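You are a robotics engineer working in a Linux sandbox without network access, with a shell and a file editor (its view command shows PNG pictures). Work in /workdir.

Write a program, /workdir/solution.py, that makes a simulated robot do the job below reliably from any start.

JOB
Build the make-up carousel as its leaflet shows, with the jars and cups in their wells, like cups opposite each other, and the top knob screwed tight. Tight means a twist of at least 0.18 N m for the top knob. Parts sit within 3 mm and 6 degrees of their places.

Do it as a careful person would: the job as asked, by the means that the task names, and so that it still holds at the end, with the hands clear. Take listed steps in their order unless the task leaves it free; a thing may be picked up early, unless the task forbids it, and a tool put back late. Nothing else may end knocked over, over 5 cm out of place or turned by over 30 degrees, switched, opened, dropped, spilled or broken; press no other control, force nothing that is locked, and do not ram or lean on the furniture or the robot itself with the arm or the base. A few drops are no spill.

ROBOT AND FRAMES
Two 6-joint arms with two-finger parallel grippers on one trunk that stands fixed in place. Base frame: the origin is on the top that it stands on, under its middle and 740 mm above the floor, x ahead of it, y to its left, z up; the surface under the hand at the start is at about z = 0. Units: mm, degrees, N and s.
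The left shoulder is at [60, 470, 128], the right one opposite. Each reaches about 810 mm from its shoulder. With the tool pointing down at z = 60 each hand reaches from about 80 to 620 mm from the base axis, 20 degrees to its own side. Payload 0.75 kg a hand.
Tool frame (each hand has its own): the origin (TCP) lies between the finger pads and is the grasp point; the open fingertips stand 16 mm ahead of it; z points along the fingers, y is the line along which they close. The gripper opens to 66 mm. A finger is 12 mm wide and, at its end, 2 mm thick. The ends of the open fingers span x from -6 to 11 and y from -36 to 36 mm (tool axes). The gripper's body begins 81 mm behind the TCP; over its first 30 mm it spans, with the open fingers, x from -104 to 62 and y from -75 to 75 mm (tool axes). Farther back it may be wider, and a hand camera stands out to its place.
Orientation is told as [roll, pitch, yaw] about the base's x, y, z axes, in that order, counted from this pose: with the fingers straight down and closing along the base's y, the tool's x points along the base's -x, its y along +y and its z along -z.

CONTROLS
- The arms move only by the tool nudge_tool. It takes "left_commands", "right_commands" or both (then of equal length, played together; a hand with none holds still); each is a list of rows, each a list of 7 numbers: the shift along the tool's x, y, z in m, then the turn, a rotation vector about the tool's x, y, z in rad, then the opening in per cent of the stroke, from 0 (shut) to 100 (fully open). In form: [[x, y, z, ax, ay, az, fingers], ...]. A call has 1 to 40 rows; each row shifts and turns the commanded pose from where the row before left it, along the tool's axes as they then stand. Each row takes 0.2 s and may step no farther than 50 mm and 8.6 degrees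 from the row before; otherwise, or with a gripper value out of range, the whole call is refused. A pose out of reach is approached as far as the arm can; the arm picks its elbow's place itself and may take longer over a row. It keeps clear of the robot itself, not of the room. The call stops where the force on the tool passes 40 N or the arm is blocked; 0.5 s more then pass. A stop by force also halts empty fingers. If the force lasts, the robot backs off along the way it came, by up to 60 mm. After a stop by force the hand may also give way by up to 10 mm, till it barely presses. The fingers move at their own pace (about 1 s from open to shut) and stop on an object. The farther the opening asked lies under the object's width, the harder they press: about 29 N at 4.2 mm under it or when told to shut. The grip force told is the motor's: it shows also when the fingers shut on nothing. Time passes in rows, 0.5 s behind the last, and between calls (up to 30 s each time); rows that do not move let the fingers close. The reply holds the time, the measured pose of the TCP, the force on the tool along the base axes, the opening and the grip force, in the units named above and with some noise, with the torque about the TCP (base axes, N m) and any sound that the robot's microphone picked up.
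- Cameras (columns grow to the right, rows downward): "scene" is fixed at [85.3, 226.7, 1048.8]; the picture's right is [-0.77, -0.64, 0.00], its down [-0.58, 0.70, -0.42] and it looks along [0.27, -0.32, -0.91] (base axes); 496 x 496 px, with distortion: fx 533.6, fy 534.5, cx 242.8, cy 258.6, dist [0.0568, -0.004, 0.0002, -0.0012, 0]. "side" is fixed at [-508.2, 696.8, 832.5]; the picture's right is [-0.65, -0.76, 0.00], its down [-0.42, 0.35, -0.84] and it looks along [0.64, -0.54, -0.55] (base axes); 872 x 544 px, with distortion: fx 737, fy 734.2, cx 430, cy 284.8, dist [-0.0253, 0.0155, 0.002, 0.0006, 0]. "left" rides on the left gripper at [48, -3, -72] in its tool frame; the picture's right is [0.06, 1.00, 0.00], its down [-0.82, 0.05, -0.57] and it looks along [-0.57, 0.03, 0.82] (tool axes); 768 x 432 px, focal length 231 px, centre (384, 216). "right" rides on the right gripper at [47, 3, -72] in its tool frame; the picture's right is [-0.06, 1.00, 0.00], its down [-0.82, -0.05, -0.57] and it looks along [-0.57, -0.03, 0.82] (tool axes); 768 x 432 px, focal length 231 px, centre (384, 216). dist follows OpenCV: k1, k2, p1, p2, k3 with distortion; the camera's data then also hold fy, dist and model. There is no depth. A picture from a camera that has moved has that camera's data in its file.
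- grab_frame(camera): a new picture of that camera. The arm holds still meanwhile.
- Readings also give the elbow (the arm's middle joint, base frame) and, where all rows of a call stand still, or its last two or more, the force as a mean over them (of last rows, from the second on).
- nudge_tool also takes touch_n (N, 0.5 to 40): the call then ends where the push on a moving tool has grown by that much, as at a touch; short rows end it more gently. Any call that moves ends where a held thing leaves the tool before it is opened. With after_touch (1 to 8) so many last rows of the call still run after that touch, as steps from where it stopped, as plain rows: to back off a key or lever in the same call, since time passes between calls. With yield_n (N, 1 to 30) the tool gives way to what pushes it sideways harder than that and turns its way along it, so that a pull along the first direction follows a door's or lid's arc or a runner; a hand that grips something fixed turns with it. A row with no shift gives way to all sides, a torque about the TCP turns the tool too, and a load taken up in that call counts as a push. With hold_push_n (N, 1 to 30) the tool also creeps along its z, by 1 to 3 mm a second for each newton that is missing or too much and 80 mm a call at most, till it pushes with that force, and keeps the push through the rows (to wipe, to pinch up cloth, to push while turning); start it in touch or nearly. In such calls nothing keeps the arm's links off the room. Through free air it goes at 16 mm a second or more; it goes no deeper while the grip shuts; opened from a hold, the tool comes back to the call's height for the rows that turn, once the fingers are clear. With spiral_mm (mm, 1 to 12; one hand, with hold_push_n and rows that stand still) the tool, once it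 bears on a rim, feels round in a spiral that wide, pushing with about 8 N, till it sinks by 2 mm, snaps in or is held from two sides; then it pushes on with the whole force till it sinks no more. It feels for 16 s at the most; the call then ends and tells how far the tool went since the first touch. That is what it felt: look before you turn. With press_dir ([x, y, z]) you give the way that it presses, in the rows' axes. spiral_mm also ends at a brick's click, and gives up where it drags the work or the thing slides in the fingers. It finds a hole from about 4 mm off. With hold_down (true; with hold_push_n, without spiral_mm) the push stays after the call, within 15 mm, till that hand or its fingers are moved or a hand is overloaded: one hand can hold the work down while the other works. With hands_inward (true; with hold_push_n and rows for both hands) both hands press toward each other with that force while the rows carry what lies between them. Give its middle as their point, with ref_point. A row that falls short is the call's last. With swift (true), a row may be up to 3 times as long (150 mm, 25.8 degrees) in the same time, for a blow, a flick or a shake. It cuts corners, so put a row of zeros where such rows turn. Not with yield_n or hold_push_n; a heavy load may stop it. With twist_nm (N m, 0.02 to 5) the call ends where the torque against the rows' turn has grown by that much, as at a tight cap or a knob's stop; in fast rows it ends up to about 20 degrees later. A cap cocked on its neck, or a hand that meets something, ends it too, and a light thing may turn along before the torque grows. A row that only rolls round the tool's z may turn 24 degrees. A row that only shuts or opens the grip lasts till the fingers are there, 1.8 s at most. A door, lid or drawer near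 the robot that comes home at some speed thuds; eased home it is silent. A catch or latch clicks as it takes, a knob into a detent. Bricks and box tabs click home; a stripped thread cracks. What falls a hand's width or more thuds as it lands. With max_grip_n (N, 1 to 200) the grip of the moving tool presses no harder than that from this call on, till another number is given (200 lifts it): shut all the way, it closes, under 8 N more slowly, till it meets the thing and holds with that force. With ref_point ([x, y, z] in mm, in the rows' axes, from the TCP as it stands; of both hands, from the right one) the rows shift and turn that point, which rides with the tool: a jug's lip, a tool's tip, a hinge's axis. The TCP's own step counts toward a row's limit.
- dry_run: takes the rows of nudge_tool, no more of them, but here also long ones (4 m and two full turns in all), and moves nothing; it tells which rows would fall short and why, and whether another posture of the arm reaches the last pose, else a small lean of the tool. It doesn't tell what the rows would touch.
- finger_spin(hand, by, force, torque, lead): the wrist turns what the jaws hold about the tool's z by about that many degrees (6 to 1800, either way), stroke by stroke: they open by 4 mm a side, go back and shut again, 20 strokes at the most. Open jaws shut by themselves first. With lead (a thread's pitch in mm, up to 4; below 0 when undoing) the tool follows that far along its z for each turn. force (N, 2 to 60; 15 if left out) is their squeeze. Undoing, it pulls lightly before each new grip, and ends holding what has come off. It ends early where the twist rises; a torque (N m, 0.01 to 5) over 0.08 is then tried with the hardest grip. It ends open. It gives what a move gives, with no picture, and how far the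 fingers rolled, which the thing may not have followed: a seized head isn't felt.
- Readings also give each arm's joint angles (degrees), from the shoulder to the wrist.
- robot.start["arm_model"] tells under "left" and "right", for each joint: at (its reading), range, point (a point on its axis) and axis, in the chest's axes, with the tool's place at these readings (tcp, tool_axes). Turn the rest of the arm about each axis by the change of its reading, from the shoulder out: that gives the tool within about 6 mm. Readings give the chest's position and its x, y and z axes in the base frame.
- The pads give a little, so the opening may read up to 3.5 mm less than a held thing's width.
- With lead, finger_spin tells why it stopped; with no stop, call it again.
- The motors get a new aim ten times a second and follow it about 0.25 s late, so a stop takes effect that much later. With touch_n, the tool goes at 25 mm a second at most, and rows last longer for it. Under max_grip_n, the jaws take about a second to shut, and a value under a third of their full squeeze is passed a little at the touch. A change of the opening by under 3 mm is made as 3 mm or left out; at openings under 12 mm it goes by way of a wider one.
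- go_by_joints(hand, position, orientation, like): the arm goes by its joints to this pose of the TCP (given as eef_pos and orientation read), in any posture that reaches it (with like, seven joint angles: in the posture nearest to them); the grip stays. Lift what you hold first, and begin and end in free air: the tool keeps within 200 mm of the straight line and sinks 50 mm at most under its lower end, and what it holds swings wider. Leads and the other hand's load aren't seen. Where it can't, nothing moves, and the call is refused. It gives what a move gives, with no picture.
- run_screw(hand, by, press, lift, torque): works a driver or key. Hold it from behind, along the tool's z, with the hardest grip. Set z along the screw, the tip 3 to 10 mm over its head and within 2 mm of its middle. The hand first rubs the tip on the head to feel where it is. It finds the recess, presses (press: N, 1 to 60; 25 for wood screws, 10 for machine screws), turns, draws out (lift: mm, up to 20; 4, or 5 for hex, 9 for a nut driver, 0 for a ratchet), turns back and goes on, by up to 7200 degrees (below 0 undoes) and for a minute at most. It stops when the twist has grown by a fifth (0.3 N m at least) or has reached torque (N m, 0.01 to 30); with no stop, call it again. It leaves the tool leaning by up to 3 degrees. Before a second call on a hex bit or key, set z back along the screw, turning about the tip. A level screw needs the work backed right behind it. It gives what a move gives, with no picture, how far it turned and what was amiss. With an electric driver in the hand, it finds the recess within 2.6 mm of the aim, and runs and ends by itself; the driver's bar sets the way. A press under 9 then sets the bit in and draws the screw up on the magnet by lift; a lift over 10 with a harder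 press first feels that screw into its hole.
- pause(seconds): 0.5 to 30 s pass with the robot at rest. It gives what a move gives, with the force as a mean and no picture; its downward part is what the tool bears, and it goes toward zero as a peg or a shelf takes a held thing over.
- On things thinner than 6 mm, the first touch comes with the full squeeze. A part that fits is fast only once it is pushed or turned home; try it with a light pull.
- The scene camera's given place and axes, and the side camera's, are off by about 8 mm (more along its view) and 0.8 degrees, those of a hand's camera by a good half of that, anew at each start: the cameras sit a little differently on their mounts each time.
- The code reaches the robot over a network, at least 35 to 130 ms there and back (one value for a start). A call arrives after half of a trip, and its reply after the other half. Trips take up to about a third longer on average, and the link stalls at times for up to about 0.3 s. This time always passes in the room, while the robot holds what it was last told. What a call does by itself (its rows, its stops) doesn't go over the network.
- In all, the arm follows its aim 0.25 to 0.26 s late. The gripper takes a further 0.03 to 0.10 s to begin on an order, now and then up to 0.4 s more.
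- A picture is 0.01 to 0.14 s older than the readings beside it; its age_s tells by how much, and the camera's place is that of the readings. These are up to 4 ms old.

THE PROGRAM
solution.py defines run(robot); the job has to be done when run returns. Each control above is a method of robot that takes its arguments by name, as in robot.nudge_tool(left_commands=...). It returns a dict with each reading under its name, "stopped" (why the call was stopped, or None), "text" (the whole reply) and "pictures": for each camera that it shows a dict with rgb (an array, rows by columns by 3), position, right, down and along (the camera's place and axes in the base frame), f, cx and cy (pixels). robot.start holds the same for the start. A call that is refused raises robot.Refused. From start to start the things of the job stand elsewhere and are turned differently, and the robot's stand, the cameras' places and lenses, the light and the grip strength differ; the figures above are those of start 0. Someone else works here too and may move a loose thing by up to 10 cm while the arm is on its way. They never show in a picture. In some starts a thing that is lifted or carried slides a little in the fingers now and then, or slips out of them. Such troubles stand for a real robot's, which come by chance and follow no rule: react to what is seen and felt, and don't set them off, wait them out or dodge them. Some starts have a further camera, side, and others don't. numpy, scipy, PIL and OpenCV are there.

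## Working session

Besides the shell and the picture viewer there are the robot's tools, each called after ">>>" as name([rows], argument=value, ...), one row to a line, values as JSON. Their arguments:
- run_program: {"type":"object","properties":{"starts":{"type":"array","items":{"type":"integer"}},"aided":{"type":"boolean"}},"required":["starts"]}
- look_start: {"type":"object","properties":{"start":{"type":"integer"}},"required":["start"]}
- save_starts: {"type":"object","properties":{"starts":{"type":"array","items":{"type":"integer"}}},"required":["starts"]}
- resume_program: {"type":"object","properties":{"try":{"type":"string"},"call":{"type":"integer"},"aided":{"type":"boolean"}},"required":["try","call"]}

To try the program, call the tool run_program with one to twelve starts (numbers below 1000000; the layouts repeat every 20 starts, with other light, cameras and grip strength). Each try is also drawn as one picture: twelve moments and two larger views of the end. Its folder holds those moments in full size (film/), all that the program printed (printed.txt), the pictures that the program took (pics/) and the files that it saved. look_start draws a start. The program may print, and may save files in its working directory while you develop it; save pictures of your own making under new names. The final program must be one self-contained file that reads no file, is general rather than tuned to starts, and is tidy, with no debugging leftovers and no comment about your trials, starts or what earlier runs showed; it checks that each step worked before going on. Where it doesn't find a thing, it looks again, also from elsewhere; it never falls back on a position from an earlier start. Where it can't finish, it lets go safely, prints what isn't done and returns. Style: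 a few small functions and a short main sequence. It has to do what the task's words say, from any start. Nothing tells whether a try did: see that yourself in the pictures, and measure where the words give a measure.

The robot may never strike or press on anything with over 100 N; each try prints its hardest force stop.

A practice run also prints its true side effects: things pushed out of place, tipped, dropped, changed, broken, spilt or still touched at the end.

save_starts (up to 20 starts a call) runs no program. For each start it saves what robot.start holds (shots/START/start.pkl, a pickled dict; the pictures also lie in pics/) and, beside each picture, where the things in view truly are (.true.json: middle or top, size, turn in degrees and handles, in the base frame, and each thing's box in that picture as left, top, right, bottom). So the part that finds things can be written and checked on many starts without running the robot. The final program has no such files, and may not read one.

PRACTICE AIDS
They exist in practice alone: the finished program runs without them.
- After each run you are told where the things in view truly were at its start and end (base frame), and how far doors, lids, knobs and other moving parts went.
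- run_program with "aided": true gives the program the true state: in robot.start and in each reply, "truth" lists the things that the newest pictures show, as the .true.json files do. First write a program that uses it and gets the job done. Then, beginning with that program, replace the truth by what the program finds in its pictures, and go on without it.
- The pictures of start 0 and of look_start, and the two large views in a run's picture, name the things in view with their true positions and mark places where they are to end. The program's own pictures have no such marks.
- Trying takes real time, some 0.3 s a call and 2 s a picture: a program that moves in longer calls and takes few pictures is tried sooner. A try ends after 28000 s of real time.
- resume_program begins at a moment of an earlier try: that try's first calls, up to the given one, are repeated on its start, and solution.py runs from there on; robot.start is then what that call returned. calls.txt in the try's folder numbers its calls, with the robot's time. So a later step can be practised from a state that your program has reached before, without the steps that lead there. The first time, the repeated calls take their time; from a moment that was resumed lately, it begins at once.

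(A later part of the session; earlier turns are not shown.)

```bash
cd /workdir/dev; cat t40.py; echo ------; cat t71.py; echo ------; cat t72.py; echo ------; cat e41.py; echo -----; cat e40.py; echo -----; cat e31.py; echo ----; cat dbg.py
```

```text
"""offline surveys: t40.py run... ; reruns locate on every survey of the run"""
import sys,off
from off import *
G=off.__dict__; G['say']=lambda *a:None
def surveys(D):
    n=D.get('per',12); n0=n+12
    E=[e for e in D['log'] if e['kind']=='pic']; out=[]; cur=[]
    for e in E:
        if e['tag']=='survey' and (not cur or e['call']-cur[-1]['call']<16): cur.append(e)
        else:
            if cur: out.append(cur)
            cur=[e] if e['tag']=='survey' else []
    if cur: out.append(cur)
    res=[out[0][:n0]]; out[0]=out[0][n0:]
    return res+[s[i:i+n] for s in out for i in range(0,len(s),n)]
def short(t): return '%s(%d,%d,%.0f%s)'%(t.part.name.split()[-1 if t.part in(KNOB,SLEEVE,FOOT,RING,JAR) else 0][:3],*t.pose[:3,3],'/%d'%tilt(t.pose) if tilt(t.pose)>1 else '')
def setup(run,k,n=24):
    D=load(run); A=arms_of(D['start']); S=surveys(D)[k][:n]
    white={e['side']:e['white'] for e in D['log'] if e['kind']=='pic'}
    V=[view_of(A,dict(e,white=white[e['side']])) for e in S]
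    c=[c for c in D['check'] if c['call']<=S[0]['call']][-1]; mat=[c['mat'] for c in D['check'] if c['mat'] is not None]
    b=Bench(Fake(D['start'])); b.arms=list(A.values()); b.mat=find_mat(V) if k==0 or not mat else mat[0]; b.fixtures=fixtures(b.mat); b.built=[Thing(NAMED[n],p) for n,p in c['built']]
    return D,V,b
if __name__=='__main__':
  for a in sys.argv[1:]:
    run,ks=a.split(':')
    for k in map(int,ks.split(',')):
        D,V,b=setup(run,k,99); t=time.time()
        if b.built: p=b.base.pose; b.seek_base(V); print('  base',gap(b.base.pose,p),round(time.time()-t))
        F=locate(V,b.mat,b.fixtures,b.built); print(run,k,len(V),*b.mat,round(time.time()-t),'s',len(F),*map(short,F[len(b.built):]),flush=True)
------
from t40 import *
D,V,b=setup('039_start4',2,99)
b.shift(b.base.pose@spin(float(sys.argv[1])),b.upper()); b.seek_base(V)
F=locate(V,b.mat,b.fixtures,b.built); b.loose=F[len(b.built):]; print(*map(short,F))
pickle.dump(state(b),open('/tmp/st4.pkl','wb'))
------
from t40 import *
D=load('039_start4'); b=Bench(Fake(D['start'])); restore(b,pickle.load(open('/tmp/st4.pkl','rb')))
j=[t for t in b.loose if t.part is JAR][0]; j.pose=frame((360,66,8))
for t in b.loose:
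  if t.part in (DIVIDER,KNOB):
    t0=time.time(); P=sorted(pushes(b,t),key=lambda p:-p[0]); print(short(t),len(P),round(time.time()-t0))
    for s,arm,T in P[:4]: print('  ',round(s,1),arm.side,T[0][:3,3],T[-1][:3,3],round(bearing(-T[0][:,0])))
------
resume('039_start4',6)
S_=RESUME[0]['check'][6]; B_=S_['built'][2][1]; C_=B_@spin(-90)@inv(B_)
S_['built'][2:]=[(n,C_@p) for n,p in S_['built'][2:]]; S_['loose']=[x for x in S_['loose'] if x[0]!='divider']; S_['call']=385
@wrap('persist')
def _(f,bench,step,*a):
    if len(CHECK)<8: f(bench,step,*a)
-----
resume('037_start113',19)
-----
# practice only: things are let fall on purpose, to exercise the recovery
RNG=[None]; LEFT=[None]; DROPPED={}; P_DROP=.3
@wrap('pick')
def _(f,bench,arm,thing,grasp):
    if RNG[0] is None: RNG[0]=np.random.default_rng(int(abs(arm.zero).sum()*1000+abs(arm.mount).sum()*1e4)+SEED)
    key=len(CHECK); LEFT[0]=None
    f(bench,arm,thing,grasp)
    if key not in DROPPED: DROPPED[key]=1; LEFT[0]=1+int(RNG[0].exponential(16)) if RNG[0].random()<P_DROP else None
SEED=2
@wrap('play',Arm)
def _(f,self,commands,**k):
    if self.part and LEFT[0] is not None and self.opening==0:
        if LEFT[0]<len(commands):
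            n=LEFT[0]; LEFT[0]=None; f(self,commands[:n+1],**k); note('DROP',self.part.name,(self.pose@self.held)[:3,3])
            self.opening=self.width+8; f(self,[commands[n]]*4); self.hold(None); self.synchronise(); raise Trouble('dropped')
        LEFT[0]-=len(commands)
    f(self,commands,**k)
----

import pickle, json, time, traceback
np.set_printoptions(suppress=True,precision=1,linewidth=200)
TWIST=[0]; LOG=[]; TAG=['']; CALLS=[0]; CHECK=[]; NOTES=[]; CLOCK=[0]; FITS=[]; ALL=[]
def fmt(x):
    if isinstance(x,(float,np.floating)): return '%.2f'%x
    if isinstance(x,np.ndarray): return '['+' '.join('%.1f'%v for v in x.ravel())+']'
    return str(x)
def say(*a): print(*map(fmt,a),flush=True)
def note(*a): NOTES.append('%d#%d '%(CLOCK[0],CALLS[0])+' '.join(map(fmt,a))); say('!!',NOTES[-1])
class Counted:
    def __init__(s,robot): s.robot=robot; s.start=robot.start; s.Refused=robot.Refused
    def __getattr__(s,n):
        def call(**k):
            CALLS[0]+=1; r=getattr(s.robot,n)(**k); CLOCK[0]=r.get('time',CLOCK[0])
            for l in r.get('text','').split('\n'):
                if any(w in l.lower() for w in ('sound','thud','click','crack')): note('heard',TAG[0],l[:90])
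            return r
        return call
def snap(self):
    r=self.robot.grab_frame(camera=self.side); pic=r['pictures'][self.side]
    LOG.append(dict(kind='pic',side=self.side,tag=TAG[0],pic={k:v for k,v in pic.items() if k!='rgb'},call=CALLS[0],q=self.q,width=self.width,errors=self.errors.copy(),white=self.white.copy(),part=self.part and self.part.name,held=self.held,time=self.reply['time'],truth=r.get('truth'),fits=[]))
    v=View(self,pic); v.entry=LOG[-1]; return v
Arm.look=snap
def truth(start,name):
    out={}
    for c in ['scene','side','left','right']:
        try: d=json.load(open(f'/workdir/shots/{start%20}/pics/000_{c}.true.json'))
        except Exception: continue
        for t in d['things']:
            if t['name']==name: out[tuple(t['centre'])]=t
    return list(out.values())
class Fake:
    def __init__(s,start): s.start=start
    def go_by_joints(s,**k): return s.start
    class Refused(Exception): pass
def wrap(name,owner=None):
    def deco(g):
        f=getattr(owner,name) if owner else globals()[name]
        h=lambda *a,**k: g(f,*a,**k)
        setattr(owner,name,h) if owner else globals().__setitem__(name,h)
    return deco
@wrap('play',Arm)
def _(f,self,commands,**k):
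    q0=self.q
    try: f(self,commands,**k)
    finally: TWIST[0]=max(TWIST[0],abs(self.reply[self.side+'_ft_torque'][2])) if TAG[0]=='stroke' else 0; LOG.append(dict(kind='move',side=self.side,tag=TAG[0],call=CALLS[0],q0=q0,commands=np.array(commands),q=self.q,time=self.reply['time'],part=self.part and self.part.name,width=self.width,force=self.reply[self.side+'_contact_force']))
@wrap('__init__',Fit)
def _(f,self,views,part,guess,*a,**k):
    f(self,views,part,guess,*a,**k); self.guess=guess; FITS[:]=[self]
@wrap('best_fit')
def _(f,views,part,guess,*a,**k):
    r=f(views,part,guess,*a,**k); r.guess=guess; FITS[:]=[r]; ALL.append(r); del ALL[:-40]; return r
@wrap('likeliest')
def _(f,fits,guess):
    r=f(fits,guess); r.guess=guess; FITS[:]=[r]; return r
def told(what):
    r=FITS[0]; say('  ',what,'#%d'%getattr(r.view,'entry',{}).get('call',0),gap(r.pose,r.guess),r.support,r.seen)
    if hasattr(r.view,'entry'): r.view.entry['fits'].append(dict(what=what,part=r.part.name,guess=r.guess,pose=r.pose,support=r.support,seen=r.seen))
@wrap('sight')
def _(f,*a): r=f(*a); told('sight'); return r
@wrap('sight_base',Bench)
def _(f,*a): r=f(*a); told('base'); return r
@wrap('sight_held')
def _(f,arm):
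    g=arm.pose@arm.held; ALL.clear(); r=f(arm); T=arm.pose@arm.held; FITS[:]=[min(ALL,key=lambda x:(abs(x.pose-T).sum().round(3),-x.support)) if abs(T-g).sum()>1e-6 else max(ALL,key=lambda x:x.support)]; FITS[0].guess=g; told('held %.1f'%arm.width); d=gap(FITS[0].pose,FITS[0].guess)
    if norm(d[:3])>2.5 or norm(d[3:])>5 or FITS[0].support<.5: note('held',arm.part.name,d,FITS[0].support)
    return r
@wrap('check_seat')
def _(f,*a):
    n=len(a[0].built)
    try: f(*a)
    finally: told('seated')
    if len(a[0].built)==n: note('misplaced',a[2].name,gap(FITS[0].pose,FITS[0].guess))
@wrap('settle',Arm)
def _(f,arm,goal,within):
    n=CALLS[0]; f(arm,goal,within); say('   settle',CALLS[0]-n,gap(arm.pose,goal)[:3])
@wrap('move',Arm)
def _(f,arm,goal,pace=30):
    f(arm,goal,pace)
    if pace<8 and pace!=6: say('   move',gap(arm.pose,goal)[:3],np.array(arm.reply[arm.side+'_contact_force']))
@wrap('grip',Arm)
def _(f,arm,opening,*a):
    f(arm,opening,*a)
    if not opening: say('   grip',arm.width,arm.reply[arm.side+'_grasp_force'])
@wrap('hover')
def _(f,bench,arm,thing,grasp):
    TAG[0]='pick '+thing.part.name; t=thing.pose@grasp; say(' pick',thing.part.name,arm.side,thing.pose[:3,3],'tilt',tilt(thing.pose),'lean',tilt(grasp@DOWN),'yaw',bearing(-t[:,0]),'t',CLOCK[0]); r=f(bench,arm,thing,grasp)
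    if not r: note('reversed',thing.part.name,tilt(thing.pose))
    return r
@wrap('pick')
def _(f,bench,arm,thing,grasp):
    f(bench,arm,thing,grasp); TAG[0]='carry '+thing.part.name
@wrap('insert')
def _(f,bench,arm,seat,way,turn):
    part=arm.part; TAG[0]='insert '+part.name; t=bench.base.pose@seat@spin(turn)@inv(arm.held); say(' insert',(bench.base.pose@seat)[:3,3],'yaw',bearing(-t[:,0])); n=len(LOG)
    try: f(bench,arm,seat,way,turn)
    finally:
        n=sum(e['kind']=='pic' for e in LOG[n:])
        if n>1: note(part.name,'x%d'%n)
    TAG[0]='placed '+part.name
@wrap('plan_seating')
def _(f,bench,thing,*a):
    t=time.process_time(); r=f(bench,thing,*a); say(' plan',thing.part.name,r and r[0],r and r[1],'cpu',time.process_time()-t); return r
@wrap('turn_tier')
def _(f,bench,angle): TAG[0]='turn'; say(' turn',angle); f(bench,angle)
@wrap('rearrange')
def _(f,bench,thing): note('rearrange',thing.part.name,thing.pose[:3,3],tilt(thing.pose)); f(bench,thing)
@wrap('set_down')
def _(f,bench,arm,goal): TAG[0]='set down'; say(' set down',goal[:3,3]); return f(bench,arm,goal)
@wrap('stroke')
def _(f,*a): TAG[0]='stroke'; r=f(*a); say(' stroke',r,a[1][2,3],'ft',TWIST[0]); TWIST[0]=0; return r
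@wrap('calibrate')
def _(f,arms,S):
    r=f(arms,S); say('calibrated',len(S),r[1])
    for e in LOG:
        if e['kind']=='pic': e['errors']=arms[e['side']=='right'].errors
    return r
@wrap('survey')
def _(f,bench,yaws):
    TAG[0]='survey'; n=len(LOG); f(bench,yaws); n=sum(e['kind']=='pic' for e in LOG[n:])
    say('survey',n,'pictures',*bench.mat,*['%s(%d,%d,%.0f%s)'%(t.part.name.split()[-1 if t.part in(KNOB,SLEEVE,FOOT,RING,JAR) else 0][:3],*t.pose[:3,3],'/%d'%tilt(t.pose) if tilt(t.pose)>1 else '') for t in bench.loose])
    if len(bench.loose+bench.built)<19 or n not in (14,26): note('survey',n,'lacks',*[p.name for p in PARTS if p.count>sum(t.part is p for t in bench.loose+bench.built)])
@wrap('__init__',Trouble)
def _(f,self,*a):
    f(self,*a)
    if a: note(TAG[0]+':',a[0][:110])
def state(b): return dict(call=CALLS[0],site=b.site,mat=b.mat,fixtures=b.fixtures,loose=[(t.part.name,t.pose) for t in b.loose],built=[(t.part.name,t.pose) for t in b.built],arms=[{k:np.copy(getattr(a,k)) for k in ('errors','bias','white','opening')} for a in b.arms])
NAMED={p.name:p for p in PARTS}
def restore(b,S):
    b.site=S.get('site'); b.mat,b.fixtures=S['mat'],S['fixtures']; b.loose,b.built=([Thing(NAMED[n],p) for n,p in S[k]] for k in ('loose','built'))
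    for a,d in zip(b.arms,S['arms']): a.__dict__.update(d)
RESUME=None
@wrap('persist')
def _(f,bench,step,*a):
    CHECK.append(state(bench))
    if RESUME and len(CHECK)<=RESUME[1]: return
    if RESUME and len(CHECK)==RESUME[1]+1:
        restore(bench,RESUME[0]['check'][RESUME[1]]); CALLS[0]=RESUME[0]['check'][RESUME[1]]['call']; CHECK[:]=RESUME[0]['check'][:RESUME[1]+1]
        for arm in bench.arms: arm.robot=RESUME[2]; arm.read(RESUME[2].start); arm.synchronise()
    say('STEP',len(CHECK)-1,'call',CALLS[0],'t',CLOCK[0]); return f(bench,step,*a)
def resume(run_name,step):
    global RESUME
    RESUME=[pickle.load(open(f'/workdir/runs/{run_name}/log.pkl','rb')),step]
@wrap('run')
def _(f,robot):
    robot=Counted(robot); start=robot.start
    if RESUME: RESUME.append(robot); start=RESUME[0]['start']; robot=Fake(start)
    try: f(robot)
    except Exception: traceback.print_exc(limit=-6,file=__import__('sys').stdout)
    finally:
        pickle.dump(dict(per=14,start=start,log=LOG,check=CHECK,notes=NOTES),open('log.pkl','wb'))
        print('\n'*3+'.'*1200+'\nSUMMARY t',CLOCK[0],'cpu',round(time.process_time()),'steps',len(CHECK)); print('\n'.join(NOTES)[-1500:])
@wrap('accept',Bench)
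def _(f,bench,fit): FITS[:]=[fit]; return f(bench,fit)
@wrap('untangle')
def _(f,bench,things): TAG[0]='push'; note('untangle',*[t.part.name for t in things]); f(bench,things)
```

```bash
cd /workdir/runs; ls | tail -20; for s in 107 117 119; do echo "== $s"; grep -n -i "trouble\|not done\|drop" 041_start$s/printed.txt | cut -c1-160 | tail -30; done
```

```text
037_start118
037_start119
037_start120
037_start121
037_start122
037_start123
038_start113
039_start109
039_start112
039_start115
039_start118
039_start4
039_start46
040_start4
041_start100
041_start102
041_start107
041_start114
041_start117
041_start119
== 107
101:!! 527#236 DROP divider [265.6 -86.1 84.3]
102:!! 530#238 insert divider: dropped
103:Trouble: dropped.
114:Trouble: the fingers did not get the divider.
167:Trouble: no hand could take the divider as it lay.
178:Trouble: the fingers did not get the divider.
188:Trouble: no hand could take the divider as it lay.
198:Trouble: the divider is no longer there.
204:Trouble: no hand could take the divider as it lay.
210:Trouble: no hand could take the divider as it lay.
217:Trouble: no hand could take the divider as it lay.
224:Trouble: no hand could take the divider as it lay.
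225:Not done: small tier, divider, tall cup, low cup, powder jar, top knob, spacer sleeve, collar, tightening the knob.
233:527#236 DROP divider [265.6 -86.1 84.3]
234:530#238 insert divider: dropped
== 117
137:Trouble: the powder jar is no longer there.
249:!! 1097#532 DROP tall cup [292.4 -101.6 74.2]
250:!! 1100#534 insert tall cup: dropped
251:Trouble: dropped.
309:!! 1339#669 DROP low cup [268.6 -251.6 72.2]
310:!! 1341#671 insert low cup: dropped
311:Trouble: dropped.
339:!! 1482#754 DROP collar [163.1 3.8 168.8]
340:!! 1484#756 insert collar: dropped
341:Trouble: dropped.
347:Trouble: the collar is no longer there.
358:Trouble: the fingers did not get the collar.
364:Trouble: the collar is no longer there.
458:1097#532 DROP tall cup [292.4 -101.6 74.2]
459:1100#534 insert tall cup: dropped
460:1339#669 DROP low cup [268.6 -251.6 72.2]
461:1341#671 insert low cup: dropped
462:1482#754 DROP collar [163.1 3.8 168.8]
463:1484#756 insert collar: dropped
== 119
12:!! 209#91 DROP foot [368.5 -72.5 74.6]
13:!! 211#93 set down: dropped
14:Trouble: dropped.
205:Trouble: the powder jar is no longer there.
213:Trouble: the powder jar is no longer there.
245:!! 1373#634 DROP spacer sleeve [176.5 18.4 191.2]
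247:!! 1375#636 insert spacer sleeve: dropped
248:Trouble: dropped.
268:Trouble: no hand could take the spacer sleeve as it lay.
274:Trouble: no hand could take the spacer sleeve as it lay.
281:Trouble: no hand could take the spacer sleeve as it lay.
287:Trouble: no hand could take the spacer sleeve as it lay.
293:Trouble: no hand could take the spacer sleeve as it lay.
300:Trouble: no hand could take the spacer sleeve as it lay.
304:Trouble: no spacer sleeve is to be seen.
305:Not done: small tier, tall cup, low cup, top knob, spacer sleeve, collar, tightening the knob.
311:9#91 DROP foot [368.5 -72.5 74.6]
312:211#93 set down: dropped
316:1373#634 DROP spacer sleeve [176.5 18.4 191.2]
318:1375#636 insert spacer sleeve: dropped
```

```bash
cd /workdir/runs; sed -n 96,226p 041_start107/printed.txt | grep -v "^   move\|^   settle" | cut -c1-230
```

```text
   sight #232 [0.7 0.2 0.1 0.2 0.0 0.3] 0.97 1.00
   grip 2.80 33.00
 insert [213.5 -16.9 28.0] yaw -13.95
!! 527#236 DROP divider [265.6 -86.1 84.3]
!! 530#238 insert divider: dropped
Trouble: dropped.
survey 14 pictures [247.5 -406.5] [526.5 430.5] sma(438,-189,8) div(498,-339,11) tal(331,-126,8) low(289,-186,8) low(166,-276,0) jar(282,141,8) jar(282,271,8) jar(204,317,0) jar(282,206,8) kno(295,-33,8) sle(427,416,8) col(282,40,
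 plan divider None None cpu 0.01
!! 586#278 rearrange divider [240.9 -59.1 9.6] 89.46
 pick divider right [240.9 -59.1 9.6] tilt 89.46 lean 90.00 yaw 38.56 t 586.90
   sight #282 [0.8 0.5 -0.2 0.5 0.3 0.4] 0.97 1.00
   sight #289 [0.1 0.1 0.2 -0.1 0.2 -0.2] 0.92 1.00
   grip 3.40 33.10
!! 640#291 pick divider: the fingers did not get the divider
Trouble: the fingers did not get the divider.
survey 14 pictures [247.5 -406.5] [526.5 430.5] sma(439,-189,8) div(497,-338,11) tal(331,-126,8) low(289,-186,8) low(167,-276,0) jar(282,141,8) jar(282,206,8) jar(283,271,8) jar(205,317,0) kno(295,-33,8) sle(427,416,8) col(283,40,
 plan divider -3.04 0 cpu 0.24
 pick divider right [497.1 -338.8 11.0] tilt 0.00 lean 10.00 yaw 88.11 t 703.80
   sight #336 [0.8 -0.7 0.1 0.1 0.0 1.3] 0.70 1.00
   sight #339 [0.1 -0.2 0.0 0.1 0.0 -0.0] 0.92 1.00
   grip 2.80 32.70
 insert [213.5 -14.7 28.0] yaw -12.20
   held 2.8 #346 [0.1 -0.1 -0.5 0.2 0.2 -0.3] 0.87 0.63
   base #346 [0.1 0.1 -0.4 -0.1 -0.0 0.1] 0.83 0.47
   base #360 [0.3 -0.0 -0.3 0.1 0.1 0.8] 0.86 0.47
   seated #360 [1.3 -0.2 0.9 -0.8 -0.7 -0.3] 0.85 0.92
STEP 6 call 362 t 799.00
 plan divider None None cpu 0.01
!! 799#362 rearrange divider [240.7 -59.3 11.0] 91.50
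 pick top knob right [295.6 -33.2 8.0] tilt 0.00 lean 15.00 yaw 20.00 t 799.00
   sight #366 [0.3 0.1 -1.1 0.0 -0.1 0.0] 0.90 1.00
   sight #369 [0.0 0.2 0.0 -0.0 0.0 -0.0] 0.90 1.00
   grip 28.60 32.70
 set down [369.0 3.0 8.0]
   held 28.6 #376 [-0.2 0.3 -0.0 0.2 -0.0 -0.0] 0.87 0.69
   sight #381 [-0.4 -0.7 -1.0 0.0 0.1 0.0] 0.91 1.00
 plan divider None None cpu 0.01
!! 846#381 rearrange divider [240.7 -59.3 11.0] 91.50
 pick low cup right [289.2 -186.0 8.0] tilt 0.00 lean 15.00 yaw 60.01 t 846.60
   sight #385 [-0.1 0.6 -0.5 -0.0 0.0 0.0] 0.99 1.00
   sight #390 [0.5 0.1 -0.5 0.1 0.0 0.0] 0.80 1.00
   grip 32.90 16.30
 set down [450.0 -42.0 8.0]
   held 32.9 #397 [0.1 0.1 0.2 0.0 -0.1 -0.0] 0.92 0.75
   sight #402 [-0.3 -0.4 -0.8 -0.0 -0.0 0.0] 0.95 1.00
 plan divider None None cpu 0.01
!! 918#402 rearrange divider [240.7 -59.3 11.0] 91.50
!! 918#402 untangle divider
!! 962#408 push: no hand could take the divider as it lay
Trouble: no hand could take the divider as it lay.
survey 14 pictures [247.5 -406.5] [526.5 430.5] sma(438,-189,8) tal(331,-126,8) low(449,-41,8) low(166,-276,0) jar(205,317,0) jar(283,271,8) jar(282,141,8) jar(282,206,8) kno(368,-47,8) sle(426,416,8) col(283,39,8) div(156,-56,33/
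 plan divider None None cpu 0.01
!! 1020#449 rearrange divider [156.5 -56.6 32.6] 89.95
 pick divider right [156.5 -56.6 32.6] tilt 89.95 lean 120.00 yaw 80.50 t 1020.80
   sight #453 [1.2 -1.1 0.1 1.2 -1.5 0.7] 0.82 0.73
   sight #461 [1.5 -0.7 -0.4 0.1 -2.7 0.2] 0.57 1.00
   grip 10.00 33.20
!! 1079#463 pick divider: the fingers did not get the divider
Trouble: the fingers did not get the divider.
survey 28 pictures [247.5 -406.5] [526.5 430.5] sma(438,-189,8) tal(331,-126,8) low(167,-276,0) low(449,-41,8) jar(282,141,8) jar(282,205,8) jar(282,271,8) jar(205,317,0) kno(369,-48,8) sle(427,416,8) col(282,40,8) tal(227,-338,18
!! 1228#542 survey 28 lacks
 plan divider None None cpu 0.01
!! 1228#542 rearrange divider [214.8 -66.5 5.6] 88.47
!! 1228#542 untangle divider
!! 1275#548 push: no hand could take the divider as it lay
Trouble: no hand could take the divider as it lay.
survey 28 pictures [247.5 -406.5] [526.5 430.5] sma(438,-189,8) tal(331,-126,8) low(166,-276,0) low(449,-41,8) jar(282,140,8) jar(282,271,8) jar(282,206,8) jar(205,316,0) kno(368,-48,8) sle(427,416,8) col(283,40,8) tal(226,-339,17
!! 1422#627 survey 28 lacks
 plan divider None None cpu 0.01
!! 1422#627 rearrange divider [159.5 -57.9 32.4] 90.86
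 pick divider right [159.5 -57.9 32.4] tilt 90.86 lean 120.00 yaw 82.77 t 1422.20
   sight #631 [0.1 0.1 0.1 2.0 -0.2 0.5] 0.79 0.72
   sight #637 [0.2 2.2 -0.0 -1.4 0.4 -0.1] 0.50 1.00
!! 1471#637 pick divider: the divider is no longer there
Trouble: the divider is no longer there.
survey 14 pictures [247.5 -406.5] [526.5 430.5] sma(438,-189,8) tal(331,-126,8) low(449,-41,8) low(166,-276,0) jar(282,271,8) jar(205,317,0) jar(281,141,8) jar(282,206,8) kno(368,-48,8) sle(427,416,8) col(282,40,8) div(109,16,1/25
 plan divider None None cpu 0.03
!! 1533#677 rearrange divider [109.8 16.4 0.7] 25.10
!! 1533#677 untangle divider
!! 1533#677 push: no hand could take the divider as it lay
Trouble: no hand could take the divider as it lay.
survey 14 pictures [247.5 -406.5] [526.5 430.5] sma(438,-189,8) tal(331,-126,8) low(449,-41,8) low(166,-276,0) jar(283,271,8) jar(205,317,0) jar(282,206,8) jar(282,141,8) kno(368,-47,8) sle(426,416,8) col(282,40,8) div(204,-68,5/9
 plan divider None None cpu 0.01
!! 1624#717 rearrange divider [204.1 -68.6 5.2] 95.10
!! 1624#717 untangle divider
!! 1624#717 push: no hand could take the divider as it lay
Trouble: no hand could take the divider as it lay.
survey 28 pictures [247.5 -406.5] [526.5 430.5] sma(439,-189,8) tal(331,-126,8) low(449,-41,8) low(166,-276,0) jar(205,317,0) jar(283,271,8) jar(282,140,8) jar(282,206,8) kno(368,-48,8) sle(427,416,8) col(283,39,8) tal(226,-339,17
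!! 1795#795 survey 28 lacks
 plan divider None None cpu 0.01
!! 1795#795 rearrange divider [204.1 -68.6 5.2] 94.33
!! 1795#795 untangle divider
!! 1795#795 push: no hand could take the divider as it lay
Trouble: no hand could take the divider as it lay.
survey 28 pictures [247.5 -406.5] [526.5 430.5] sma(438,-189,8) tal(331,-126,8) low(448,-42,8) low(166,-276,0) jar(283,271,8) jar(205,316,0) jar(281,140,8) jar(282,206,8) kno(368,-48,8) sle(427,416,8) col(283,40,8) tal(227,-338,17
!! 1967#873 survey 28 lacks
 plan divider None None cpu 0.01
!! 1967#873 rearrange divider [203.9 -69.0 5.4] 95.10
!! 1967#873 untangle divider
!! 1967#873 push: no hand could take the divider as it lay
Trouble: no hand could take the divider as it lay.
Not done: small tier, divider, tall cup, low cup, powder jar, top knob, spacer sleeve, collar, tightening the knob.
```

```bash
cd /workdir/runs; sed -n 196,216p 041_start119/printed.txt | cut -c1-260; echo ...; sed -n 244,270p 041_start119/printed.txt | cut -c1-260; echo; sed -n 336,368p 041_start117/printed.txt | cut -c1-200
```

```text
   settle 1 [-0.3 0.5 -0.9]
   move [-1.0 -0.4 1.6] [0.6 -2.3 3.2]
   grip 24.90 29.20
   base #480 [0.2 0.4 -0.3 0.0 0.1 -0.0] 0.77 0.45
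 pick powder jar left [222.6 311.1 0.0] tilt 0.00 lean 24.00 yaw 59.99 t 1048.60
   sight #485 [0.2 0.4 1.2 0.0 -0.0 -0.0] 0.37 1.00
   settle 2 [0.1 0.1 -0.9]
   sight #489 [1.0 0.5 1.4 0.1 -0.0 -0.0] 0.35 1.00
!! 1070#489 pick powder jar: the powder jar is no longer there
Trouble: the powder jar is no longer there.
survey 14 pictures [244.5 -499.5] [523.5 337.5] sma(418,-228,8) tal(324,-187,8) tal(306,-390,8) low(290,-279,8) jar(222,311,0) kno(282,-119,8) sle(437,330,8) col(270,-20,8) low(246,-500,7/26)
 plan powder jar -8.25 0 cpu 1.16
 pick powder jar left [222.5 311.5 0.0] tilt 0.00 lean 24.00 yaw 80.01 t 1125.60
   sight #536 [0.8 0.2 0.6 -0.0 -0.0 -0.0] 0.40 1.00
   settle 1 [0.2 0.6 -0.4]
   sight #539 [0.1 0.9 -0.4 0.0 -0.0 0.0] 0.31 1.00
!! 1169#539 pick powder jar: the powder jar is no longer there
Trouble: the powder jar is no longer there.
survey 14 pictures [244.5 -499.5] [523.5 337.5] sma(418,-228,8) tal(324,-187,8) tal(306,-390,8) low(290,-279,8) jar(222,310,0) kno(281,-119,8) sle(437,330,8) col(269,-20,8) low(246,-500,7/26)
 plan powder jar -10.74 -45 cpu 1.16
 turn -45
...
 insert [161.7 -0.4 86.0] yaw -155.88
!! 1373#634 DROP spacer sleeve [176.5 18.4 191.2]
!! 1374#635 heard insert spacer sleeve heard: thud
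!! 1375#636 insert spacer sleeve: dropped
Trouble: dropped.
survey 28 pictures [244.5 -499.5] [523.5 337.5] sma(419,-228,8) tal(324,-187,8) tal(305,-390,8) low(290,-279,8) kno(282,-118,8) col(269,-20,8) low(246,-500,7/25) sle(225,13,41/89)
!! 1517#714 survey 28 lacks
 plan spacer sleeve None None cpu 0.01
!! 1517#714 rearrange spacer sleeve [225.3 13.6 40.7] 89.79
 pick collar right [269.8 -20.0 8.0] tilt 0.00 lean 15.00 yaw -20.00 t 1517.20
   sight #718 [0.2 0.1 -1.3 -0.0 -0.1 0.0] 0.85 1.00
   settle 1 [0.5 0.6 2.9]
   sight #721 [0.1 0.3 0.1 0.0 -0.0 0.0] 0.87 1.00
   move [0.6 0.1 1.0] [2.1 4.4 0.3]
   grip 22.40 29.30
 set down [369.0 -51.0 8.0]
   held 22.4 #728 [0.2 -0.1 -0.2 1.0 -0.3 0.0] 0.88 0.70
   move [-0.0 -1.4 2.7] [1.0 1.8 0.0]
   move [0.8 -0.3 1.3] [1.8 2.2 0.4]
   sight #733 [0.0 0.1 -1.8 -0.0 -0.1 -0.0] 0.87 1.00
 plan spacer sleeve None None cpu 0.01
!! 1577#733 rearrange spacer sleeve [225.3 13.6 40.7] 89.79
!! 1577#733 untangle spacer sleeve
!! 1577#733 push: no hand could take the spacer sleeve as it lay
Trouble: no hand could take the spacer sleeve as it lay.
survey 14 pictures [244.5 -499.5] [523.5 337.5] sma(419,-228,8) tal(306,-390,8) tal(324,-187,8) low(290,-279,8) kno(282,-119,8) col(369,-51,8) low(246,-500,6/26) sle(225,12,39/85)
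 plan spacer sleeve None None cpu 0.01

 insert [163.2 4.2 144.0] yaw -102.03
   held 22.5 #752 [0.0 -0.5 -0.5 1.2 -0.7 0.0] 0.89 0.63
   base #752 [0.1 -0.3 -0.5 -0.1 0.1 2.4] 0.85 0.37
!! 1482#754 DROP collar [163.1 3.8 168.8]
!! 1484#756 insert collar: dropped
Trouble: dropped.
survey 14 pictures [241.5 -400.5] [520.5 436.5] kno(268,-44,8) col(479,-299,24/33)
 plan collar -11.45 0 cpu 0.72
 pick collar right [479.2 -299.1 23.9] tilt 33.48 lean 12.00 yaw 174.93 t 1542.50
   sight #801 [-2.9 0.2 0.4 -0.0 -0.5 0.0] 0.17 1.00
!! 1581#801 pick collar: the collar is no longer there
Trouble: the collar is no longer there.
survey 14 pictures [241.5 -400.5] [520.5 436.5] kno(268,-43,8) col(514,-379,0/62)
 plan collar None None cpu 0.02
!! 1647#842 rearrange collar [514.7 -379.8 0.3] 62.87
 pick collar right [514.7 -379.8 0.3] tilt 62.87 lean 60.00 yaw 4.13 t 1647.00
   sight #846 [1.3 -1.1 0.0 2.5 8.1 -7.4] 0.60 1.00
   settle 4 [-0.0 0.7 2.6]
   sight #852 [-0.7 -0.0 -0.1 0.0 3.4 -0.2] 0.56 1.00
   move [2.9 1.0 13.4] [-5.4 -1.5 12.3]
   grip 0.00 22.30
!! 1697#854 pick collar: the fingers did not get the collar
Trouble: the fingers did not get the collar.
survey 14 pictures [241.5 -400.5] [520.5 436.5] kno(267,-44,8) col(506,-366,5/34)
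 plan collar -11.93 0 cpu 0.55
 pick collar right [506.1 -366.2 4.7] tilt 34.89 lean 12.00 yaw 21.29 t 1757.70
   sight #899 [0.4 2.4 0.4 1.6 -2.4 -0.9] 0.38 1.00
!! 1795#899 pick collar: the collar is no longer there
Trouble: the collar is no longer there.
survey 14 pictures [241.5 -400.5] [520.5 436.5] kno(267,-43,8) col(163,3,144/1)
STEP 18 call 939 t 1853.90
 plan top knob None None cpu 0.04
!! 1853#939 rearrange top knob [267.6 -44.0 8.0] 0.00
```

```bash
cd /workdir/dev; cat pv.py; cat src/c_view.py; ls ../runs/041_start119/pics | head -3
```

```text
"""pv.py run call[:half[:scale]] ...: pictures with the logged fits (red: fit, cyan: guess)"""
import sys
from off import *
def pv(run,calls,half=(130,100),s=3,cols=2,outl=True):
    D=load(run); A=arms_of(D['start']); ims=[]
    for c in calls:
        e=[e for e in D['log'] if e['kind']=='pic' and e['call']==c][0]; v=view_of(A,e); items=[]
        for f in e['fits'][-1:]:
            p=NAMED[f['part']]
            items+=[(p.outline(carried(inv(T),v.pose[:3,3])),T) for T in (f['pose'],f['guess'])]
        ctr=Thing(p,f['pose']).middle() if e['fits'] else None
        ims.append(draw(v,items*outl,ctr,half,s,mask=False) if ctr is not None and half else draw(v,items*outl,mask=False))
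    grid(ims,cols,labels=calls)
if __name__=='__main__':
    a=sys.argv; pv(a[1],[int(x) for x in a[2].split(',')],*[eval(x) for x in a[3:]])

# ---------------------------------------------------------------- pictures and outlines

TINT = 2    # marks those points of an outline where the part's tint ends, whatever the brightness does
# A finger's hull: tool x, distance out from its pad, tool z.
FINGER = np.array([(9, 0, 16), (-2, 0, 16), (9, 3, 16), (18, 12, -32), (26, 10, -50), (27, 50, -50), (-14, 0, -90), (-14, 50, -90)])


def camera_pose(picture):
    return frame(picture['position'], axes=[picture[axis] for axis in ('right', 'down', 'along')])


class View:
    """A picture of a hand's camera, with that camera's true pose."""

    def __init__(self, arm, picture):
        self.arm, self.q, self.width, self.held = arm, arm.q, arm.width, arm.part
        self.rgb = picture['rgb'].astype(np.float32)
        self.focal, self.middle = picture['f'], np.array([picture['cx'], picture['cy']]) - .5
        self.place()

    def place(self):
        self.pose, tool = self.arm.camera(self.q), self.arm.true_pose(self.q)
        self.free = np.pad(np.ones(np.array(self.rgb.shape[:2]) - 8, np.uint8), 4)
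        for side in (1, -1):
            self.cover(carried(tool, (FINGER + [0, self.width / 2, 0]) * [1, side, 1]))

    def cover(self, points):
        """Leaves out the part of the picture that these points span."""
        hull = cv2.convexHull(self.project(points).astype(np.int32))
        cv2.fillConvexPoly(self.free, hull, 0)
        cv2.polylines(self.free, [hull], True, 0, 8)

    def project(self, points):
        local = carried(inv(self.pose), points)
        return np.clip(local[..., :2] / np.maximum(local[..., 2:], 1) * self.focal + self.middle, -9e3, 9e3)

    def sample(self, pixels, image=None, method=cv2.INTER_CUBIC):
        grid = pixels.reshape(len(pixels), -1, 2).astype(np.float32)
        values = cv2.remap(self.rgb if image is None else image, grid, None, method)
        return values.reshape(*pixels.shape[:-1], -1)

    def shows(self, pixels):
        return self.sample(pixels, self.free, cv2.INTER_NEAREST)[..., 0] > 0

    def edges(self, part, pose, reach):
        """For each point of the part's outline: how it moves with the pose, how far off an edge is, and how strong."""
        outline = part.outline(carried(inv(pose), self.pose[:3, 3]))
        if part is not self.held and tilt(pose) < 20:
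            outline = outline[outline[:, 2] >= part.sunk]
        points = carried(pose, outline[:, :3])
        pixels = self.project(points)
        along = self.project(carried(pose, outline[:, :3] + .2 * outline[:, 3:6])) - pixels
        along /= norm(along, axis=1, keepdims=True) + 1e-9
        across = along[:, ::-1] * [-1, 1]
        steps = np.arange(-reach - 1, reach + 1.1, .5)
        line = pixels[:, None] + steps[:, None] * across[:, None]
        colours = sum(self.sample(line + k * along[:, None]) for k in (-1, 0, 1)) / 3
        kind, tinted = outline[:, 6:7], outline[:, 6] == TINT
        outward = np.sign(((pixels - self.project(Thing(part, pose).middle())) * across).sum(1, keepdims=True))
        colours[tinted] = 60 * norm(self.tint(colours[tinted]) - part.tint, axis=2, keepdims=True).clip(.13, .3)
        kind = np.where(tinted[:, None], outward, kind)
        change, steps = colours[:, 2:] - colours[:, :-2], steps[2:-2]
        slope = np.where(abs(kind) == 1, np.maximum(change.mean(2) * kind, 0), np.sqrt((change ** 2).mean(2)))
        before, here, after = slope[:, :-2], slope[:, 1:-1], slope[:, 2:]
        peaks = here * (here >= before) * (here > after) * np.exp(-.5 * (steps / reach) ** 2)
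        best = np.arange(len(outline)), peaks.argmax(1)
        shift = steps[best[1]] + .25 * (before - after)[best] / np.minimum((before - 2 * here + after)[best], -1e-6)
        strength = here[best] * (peaks[best] > 0) / (colours.mean((1, 2)) + 30)
        local = carried(inv(self.pose), points)
        depth = np.maximum(local[:, 2:], 1)
        pull = np.c_[across, -(across * local[:, :2] / depth).sum(1)] * self.focal / depth @ self.pose[:3, :3].T
        jacobian = np.c_[pull, np.radians(np.cross(points - pose[:3, 3], pull))]
        return jacobian, shift, np.where(self.shows(pixels) | tinted & (part is self.held), strength, np.nan)

    def shows_reversed(self, thing):
        """Whether the thing's ends are the other way round than thought; an opening is darker than its rim."""
        height, *radii = thing.part.mouth
        eye = carried(inv(thing.pose), self.pose[:3, 3])
        end = thing.part.height * (eye[2] > thing.part.height / 2)
        inside, rim = np.log(self.sample(self.project(carried(thing.pose, [arc(r, end, 0)[:, :3] for r in radii]))).clip(0) + 5)
        return abs(eye[2] - end) > .4 * norm(eye[:2]) and (np.median(rim - inside) > .17) != (end == height)

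    def tint(self, colours):
        """Log red and log blue over green."""
        shade = np.log(colours.clip(0) + 5)
        return shade[..., ::2] - shade[..., 1:2] - self.arm.white

    def tints(self, points):
        pixels = self.project(points)
        return self.tint(self.sample(pixels)[self.shows(pixels)])


class Fit:
    """Moves a part's outline, by about the spread at most, onto the edges in the views.
    seen is the share of it that is in view, support the share of that which lies on edges,
    and evidence weighs the points that do against those that do not."""

    def __init__(self, views, part, guess, spread, reaches=(8, 5, 3, 2, 1.5), start=np.zeros(6)):
        self.view, self.part, self.pose = views[0], part, nudged(guess, start)
        prior = np.diag(1 / np.array(spread, float) ** 2)
        for reach in reaches:
            jacobian, shift, strength = map(np.concatenate, zip(*(view.edges(part, self.pose, reach) for view in views)))
            step, strayed, clear = np.zeros(6), gap(self.pose, guess), strength > .03
            for scale in np.maximum([reach, reach / 2, reach / 4, reach / 5], .35):
                weight = clear / (1 + ((shift - jacobian @ step) / scale) ** 2) / max(1, reach / 2) ** 2
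                self.information = jacobian.T @ (jacobian * weight[:, None])
                step = np.linalg.solve(self.information + prior, jacobian.T @ (weight * shift) - prior @ strayed)
            self.pose = nudged(self.pose, step)
        seen = np.isfinite(strength)
        self.seen, self.support = seen.mean(), (clear & (abs(shift - jacobian @ step) < .8)).sum() / max(seen.sum(), 1)
        self.evidence = (self.support - .5) * seen.sum()


def likeliest(fits, guess):
    return max(fits, key=lambda fit: fit.support - .01 * norm(gap(fit.pose, guess)[:3]))


def best_fit(views, part, guess, spread, ways=(3 * X, 3 * Y)):
    """The best of the fits that start at the guess and to both sides of it."""
    starts = [np.zeros(6), *ways, *np.negative(ways)]
    return likeliest([Fit(views, part, guess, spread, (6, 4, 3, 2, 1.5), start) for start in starts], guess)

000_left.json
000_left.png
000_right.json
```

```bash
cd /workdir/dev; python3 pv.py 041_start119 485,489,536,539 "(70,55)" 4 2 False; cp /tmp/m.png /tmp/m1.png; python3 pv.py 041_start119 485,489,536,539 "(70,55)" 4 2; ls /tmp/m*.png; sed -n 1,60p off.py
```

```text
/tmp/m.png
/tmp/m1.png
/tmp/m2.png
/tmp/m3.png
"""offline use of the sources"""
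import glob
from scipy.optimize import least_squares
from show import load,grid,zoom
for f in sorted(glob.glob('/workdir/dev/src/*.py')): exec(compile(open(f).read(),f,'exec'))
exec(open('/workdir/dev/dbg.py').read())
def arms_of(start): return {s:Arm(Fake(start),s) for s in ('left','right')}
def view_of(arms,e,errors=True):
    if "rgb" not in e["pic"]: e=dict(e,pic=dict(e["pic"],rgb=cv2.imread(e["file"])[...,::-1]))
    if "white" in e: arms[e["side"]].white=e["white"]
    a=arms[e['side']]; a.q=e['q']; a.width=e.get('width',e.get('w'))
    if errors and 'errors' in e and len(e['errors'])==len(a.errors): a.errors=e['errors']
    return View(a,e['pic'])
def draw(v,items=(),c=None,half=None,s=1,mask=True,gain=1):
    im=np.clip(v.rgb*gain,0,255).astype(np.uint8)
    if c is None: c,half=(384,216),(384,216)
    elif len(c)==3: c=v.project(np.array(c,float))
    hx,hy=(half,half) if np.isscalar(half) else half
    if mask: im[cv2.morphologyEx(v.free,cv2.MORPH_GRADIENT,np.ones((2,2)))>0]=(0,255,0)
    im=zoom(im,c,half,s)
    for (o,T),col in zip(items,itertools.cycle([(255,0,0),(0,255,255),(255,255,0),(255,0,255)])):
        for u in (v.project(carried(T,o[:,:3]))-[c[0]-hx,c[1]-hy])*s:
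            if abs(u).max()<5000: cv2.circle(im,tuple(int(x) for x in np.round(u*8)),7,col,-1,cv2.LINE_AA,3)
    return im
class Kinematic:
    """robot stand-in: follows commands exactly, shows the start pictures"""
    class Refused(Exception): pass
    def __init__(s,n):
        s.start=pickle.load(open(f'/workdir/shots/{n}/start.pkl','rb')); s.r=dict(s.start); s.a=arms_of(s.start); s.T={k:a.reading for k,a in s.a.items()}; s.q={k:a.q for k,a in s.a.items()}; s.calls=0
    def put(s,k,T):
        a=s.a[k]; a.limits=np.array(s.start['arm_model'][k]['range'])[JOINTS].T; q=a.nearest(T,s.q[k])
        if norm(gap(T,a.chain(q)[0]))>1: print('cannot follow',k,T[:3,3],q)
        s.T[k]=T; s.q[k]=q; q=q+(q-a.slack(q)[0]); T=a.chain(q)[0]
        s.r=dict(s.r); s.r[k+'_eef_pos']=T[:3,3]; s.r[k+'_orientation']=Rotation.from_matrix((T@DOWN)[:3,:3]).as_euler('xyz',degrees=True); s.r[k+'_joint angles']=list(np.insert(q,2,0))
    def go_by_joints(s,hand,position,orientation,like):
        s.put(hand,frame(position,Rotation.from_euler('xyz',orientation,degrees=True).as_rotvec(degrees=True))@DOWN); return s.r
    def nudge_tool(s,left_commands=None,right_commands=None,**kw):
        s.calls+=1
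        for k,rows in (('left',left_commands),('right',right_commands)):
            for r in rows or []:
                assert norm(r[:3])<.05 and np.degrees(norm(r[3:6]))<8.6 or not any(r[:5]) and abs(np.degrees(r[5]))<24,r
                s.put(k,s.T[k]@frame(np.array(r[:3])*1000,np.degrees(r[3:6]))); s.r['time']+=.2
        s.r['time']+=.5
        for k,rows in (('left',left_commands),('right',right_commands)):
            if rows: s.r[k+'_grip_width']=rows[-1][6]*.66
        return s.r
    def finger_spin(s,**k): return dict(s.r,stopped='x',text='')
    def grab_frame(s,camera): return dict(pictures={camera:s.start['pictures'][camera]})
def measure(V,model,x,reaches=(6,4,2,1.5,1.5),faint=.03):
    """multi-view fit of model(x)->outline in world coordinates"""
    x=np.array(x,float); I=np.eye(4)
    for reach in reaches:
        O=model(x); obs=[]
        for v in V:
            n,d,st=v.edges(O,I,reach); ok=st>faint; obs.append((v,ok,n[ok],(v.project(O[:,:3])+d[:,None]*n)[ok]))
        def res(x):
            O=model(x); return np.concatenate([((v.project(O[ok,:3])-m)*n).sum(1) for v,ok,n,m in obs])
        o=least_squares(res,x,loss='cauchy',f_scale=max(.3,reach/5)); x=o.x
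    return x,np.median(abs(o.fun)).round(2),len(o.fun)
def line(a,b,sign,count=12):
```

View /tmp/m1.png

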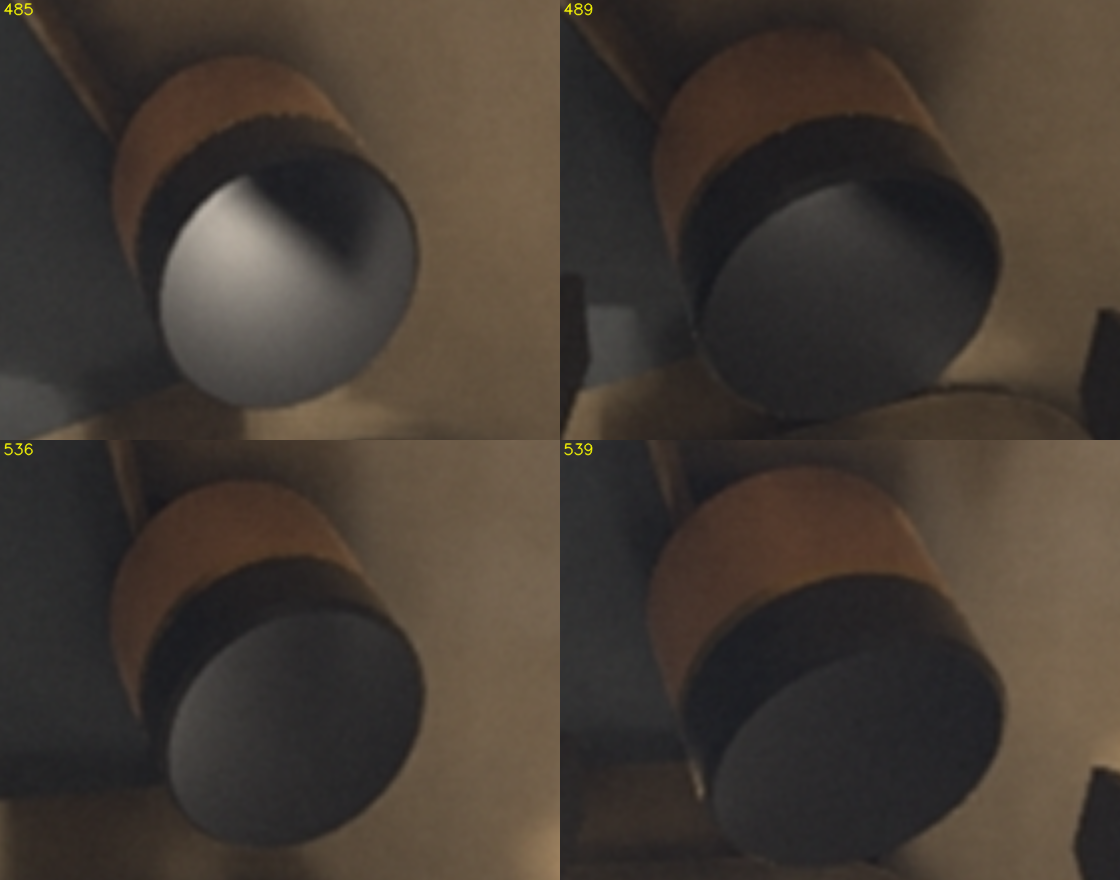

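View /tmp/m.png

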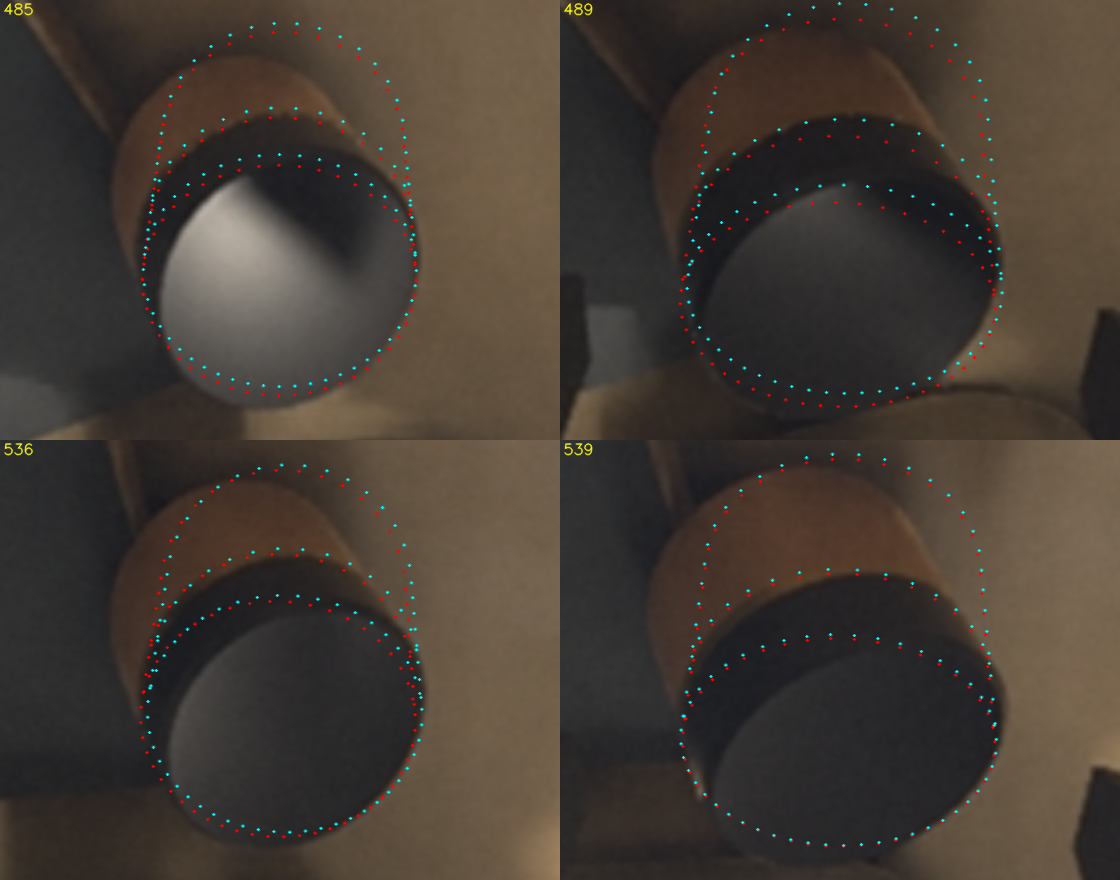

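```bash
cd /workdir/runs; cat > /tmp/low.py <<'E'
import glob,re,sys
for f in sorted(glob.glob('/workdir/runs/03[3-9]_*/printed.txt')+glob.glob('/workdir/runs/04*_*/printed.txt')):
    pick=''
    for l in open(f):
        if l.startswith(' pick') or l.startswith(' set down'): pick=l.strip()
        m=re.match(r'\s+sight #(\d+) \[(.*)\] ([\d.]+) ([\d.]+)',l)
        if m and float(m[3])<.55: print(f.split('/')[3],m[1],m[3],m[4],pick[:80])
E
python3 /tmp/low.py
```

```text
037_start112 110 0.14 1.00 pick bearing ring left [349.1 393.1 8.0] tilt 0.00 lean 0.00 yaw 79.99 t 229.90
037_start113 139 0.14 0.76 pick large tier left [425.5 237.8 8.0] tilt 0.00 lean 0.00 yaw -29.91 t 292.70
037_start115 127 0.48 1.00 set down [360.0 66.0 8.0]
037_start115 192 0.51 1.00 pick bearing ring left [360.1 66.0 8.0] tilt 0.00 lean 0.00 yaw -60.01 t 403.10
037_start115 991 0.38 1.00 pick top knob left [342.7 4.7 7.8] tilt 0.00 lean 0.00 yaw -60.00 t 1415.70
037_start119 465 0.53 1.00 pick powder jar left [219.7 310.4 0.0] tilt 0.00 lean 12.00 yaw -100.06 t 923.50
037_start119 698 0.04 1.00 pick top knob right [281.8 -118.5 8.0] tilt 0.00 lean 0.00 yaw 60.00 t 1431.60
037_start119 1060 0.38 1.00 pick top knob right [310.3 -211.9 8.0] tilt 0.00 lean 0.00 yaw 40.00 t 1492.60
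037_start122 233 0.53 1.00 pick divider right [459.4 -330.2 11.0] tilt 0.00 lean 10.00 yaw 90.54 t 477.90
039_start115 126 0.48 1.00 set down [360.0 66.0 8.0]
039_start115 191 0.44 1.00 pick bearing ring left [360.0 66.3 8.0] tilt 0.00 lean 0.00 yaw -60.01 t 386.30
039_start115 472 0.08 1.00 pick powder jar left [319.3 155.8 14.4] tilt 0.28 lean 24.00 yaw -40.00 t 982.00
041_start107 637 0.50 1.00 pick divider right [159.5 -57.9 32.4] tilt 90.86 lean 120.00 yaw 82.77 t 1422.20
041_start114 199 0.12 0.72 pick large tier left [431.9 140.3 8.0] tilt 0.00 lean 0.00 yaw -40.26 t 415.10
041_start114 393 0.23 0.80 pick divider right [373.0 -353.4 20.8] tilt 89.97 lean 90.00 yaw 92.79 t 803.50
041_start114 481 0.31 0.56 pick divider right [162.4 -283.9 13.2] tilt 89.79 lean 90.00 yaw -41.09 t 1008.4
041_start114 582 0.12 1.00 pick divider right [410.2 -386.0 32.2] tilt 89.18 lean 90.00 yaw 93.97 t 1225.20
041_start114 738 0.26 1.00 set down [183.9 -263.1 35.7]
041_start117 302 0.14 1.00 pick powder jar left [275.1 148.1 8.0] tilt 0.00 lean 12.00 yaw -59.97 t 617.90
041_start117 801 0.17 1.00 pick collar right [479.2 -299.1 23.9] tilt 33.48 lean 12.00 yaw 174.93 t 1542.50
041_start117 899 0.38 1.00 pick collar right [506.1 -366.2 4.7] tilt 34.89 lean 12.00 yaw 21.29 t 1757.70
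041_start119 485 0.37 1.00 pick powder jar left [222.6 311.1 0.0] tilt 0.00 lean 24.00 yaw 59.99 t 1048.60
041_start119 489 0.35 1.00 pick powder jar left [222.6 311.1 0.0] tilt 0.00 lean 24.00 yaw 59.99 t 1048.60
041_start119 536 0.40 1.00 pick powder jar left [222.5 311.5 0.0] tilt 0.00 lean 24.00 yaw 80.01 t 1125.60
041_start119 539 0.31 1.00 pick powder jar left [222.5 311.5 0.0] tilt 0.00 lean 24.00 yaw 80.01 t 1125.60
```

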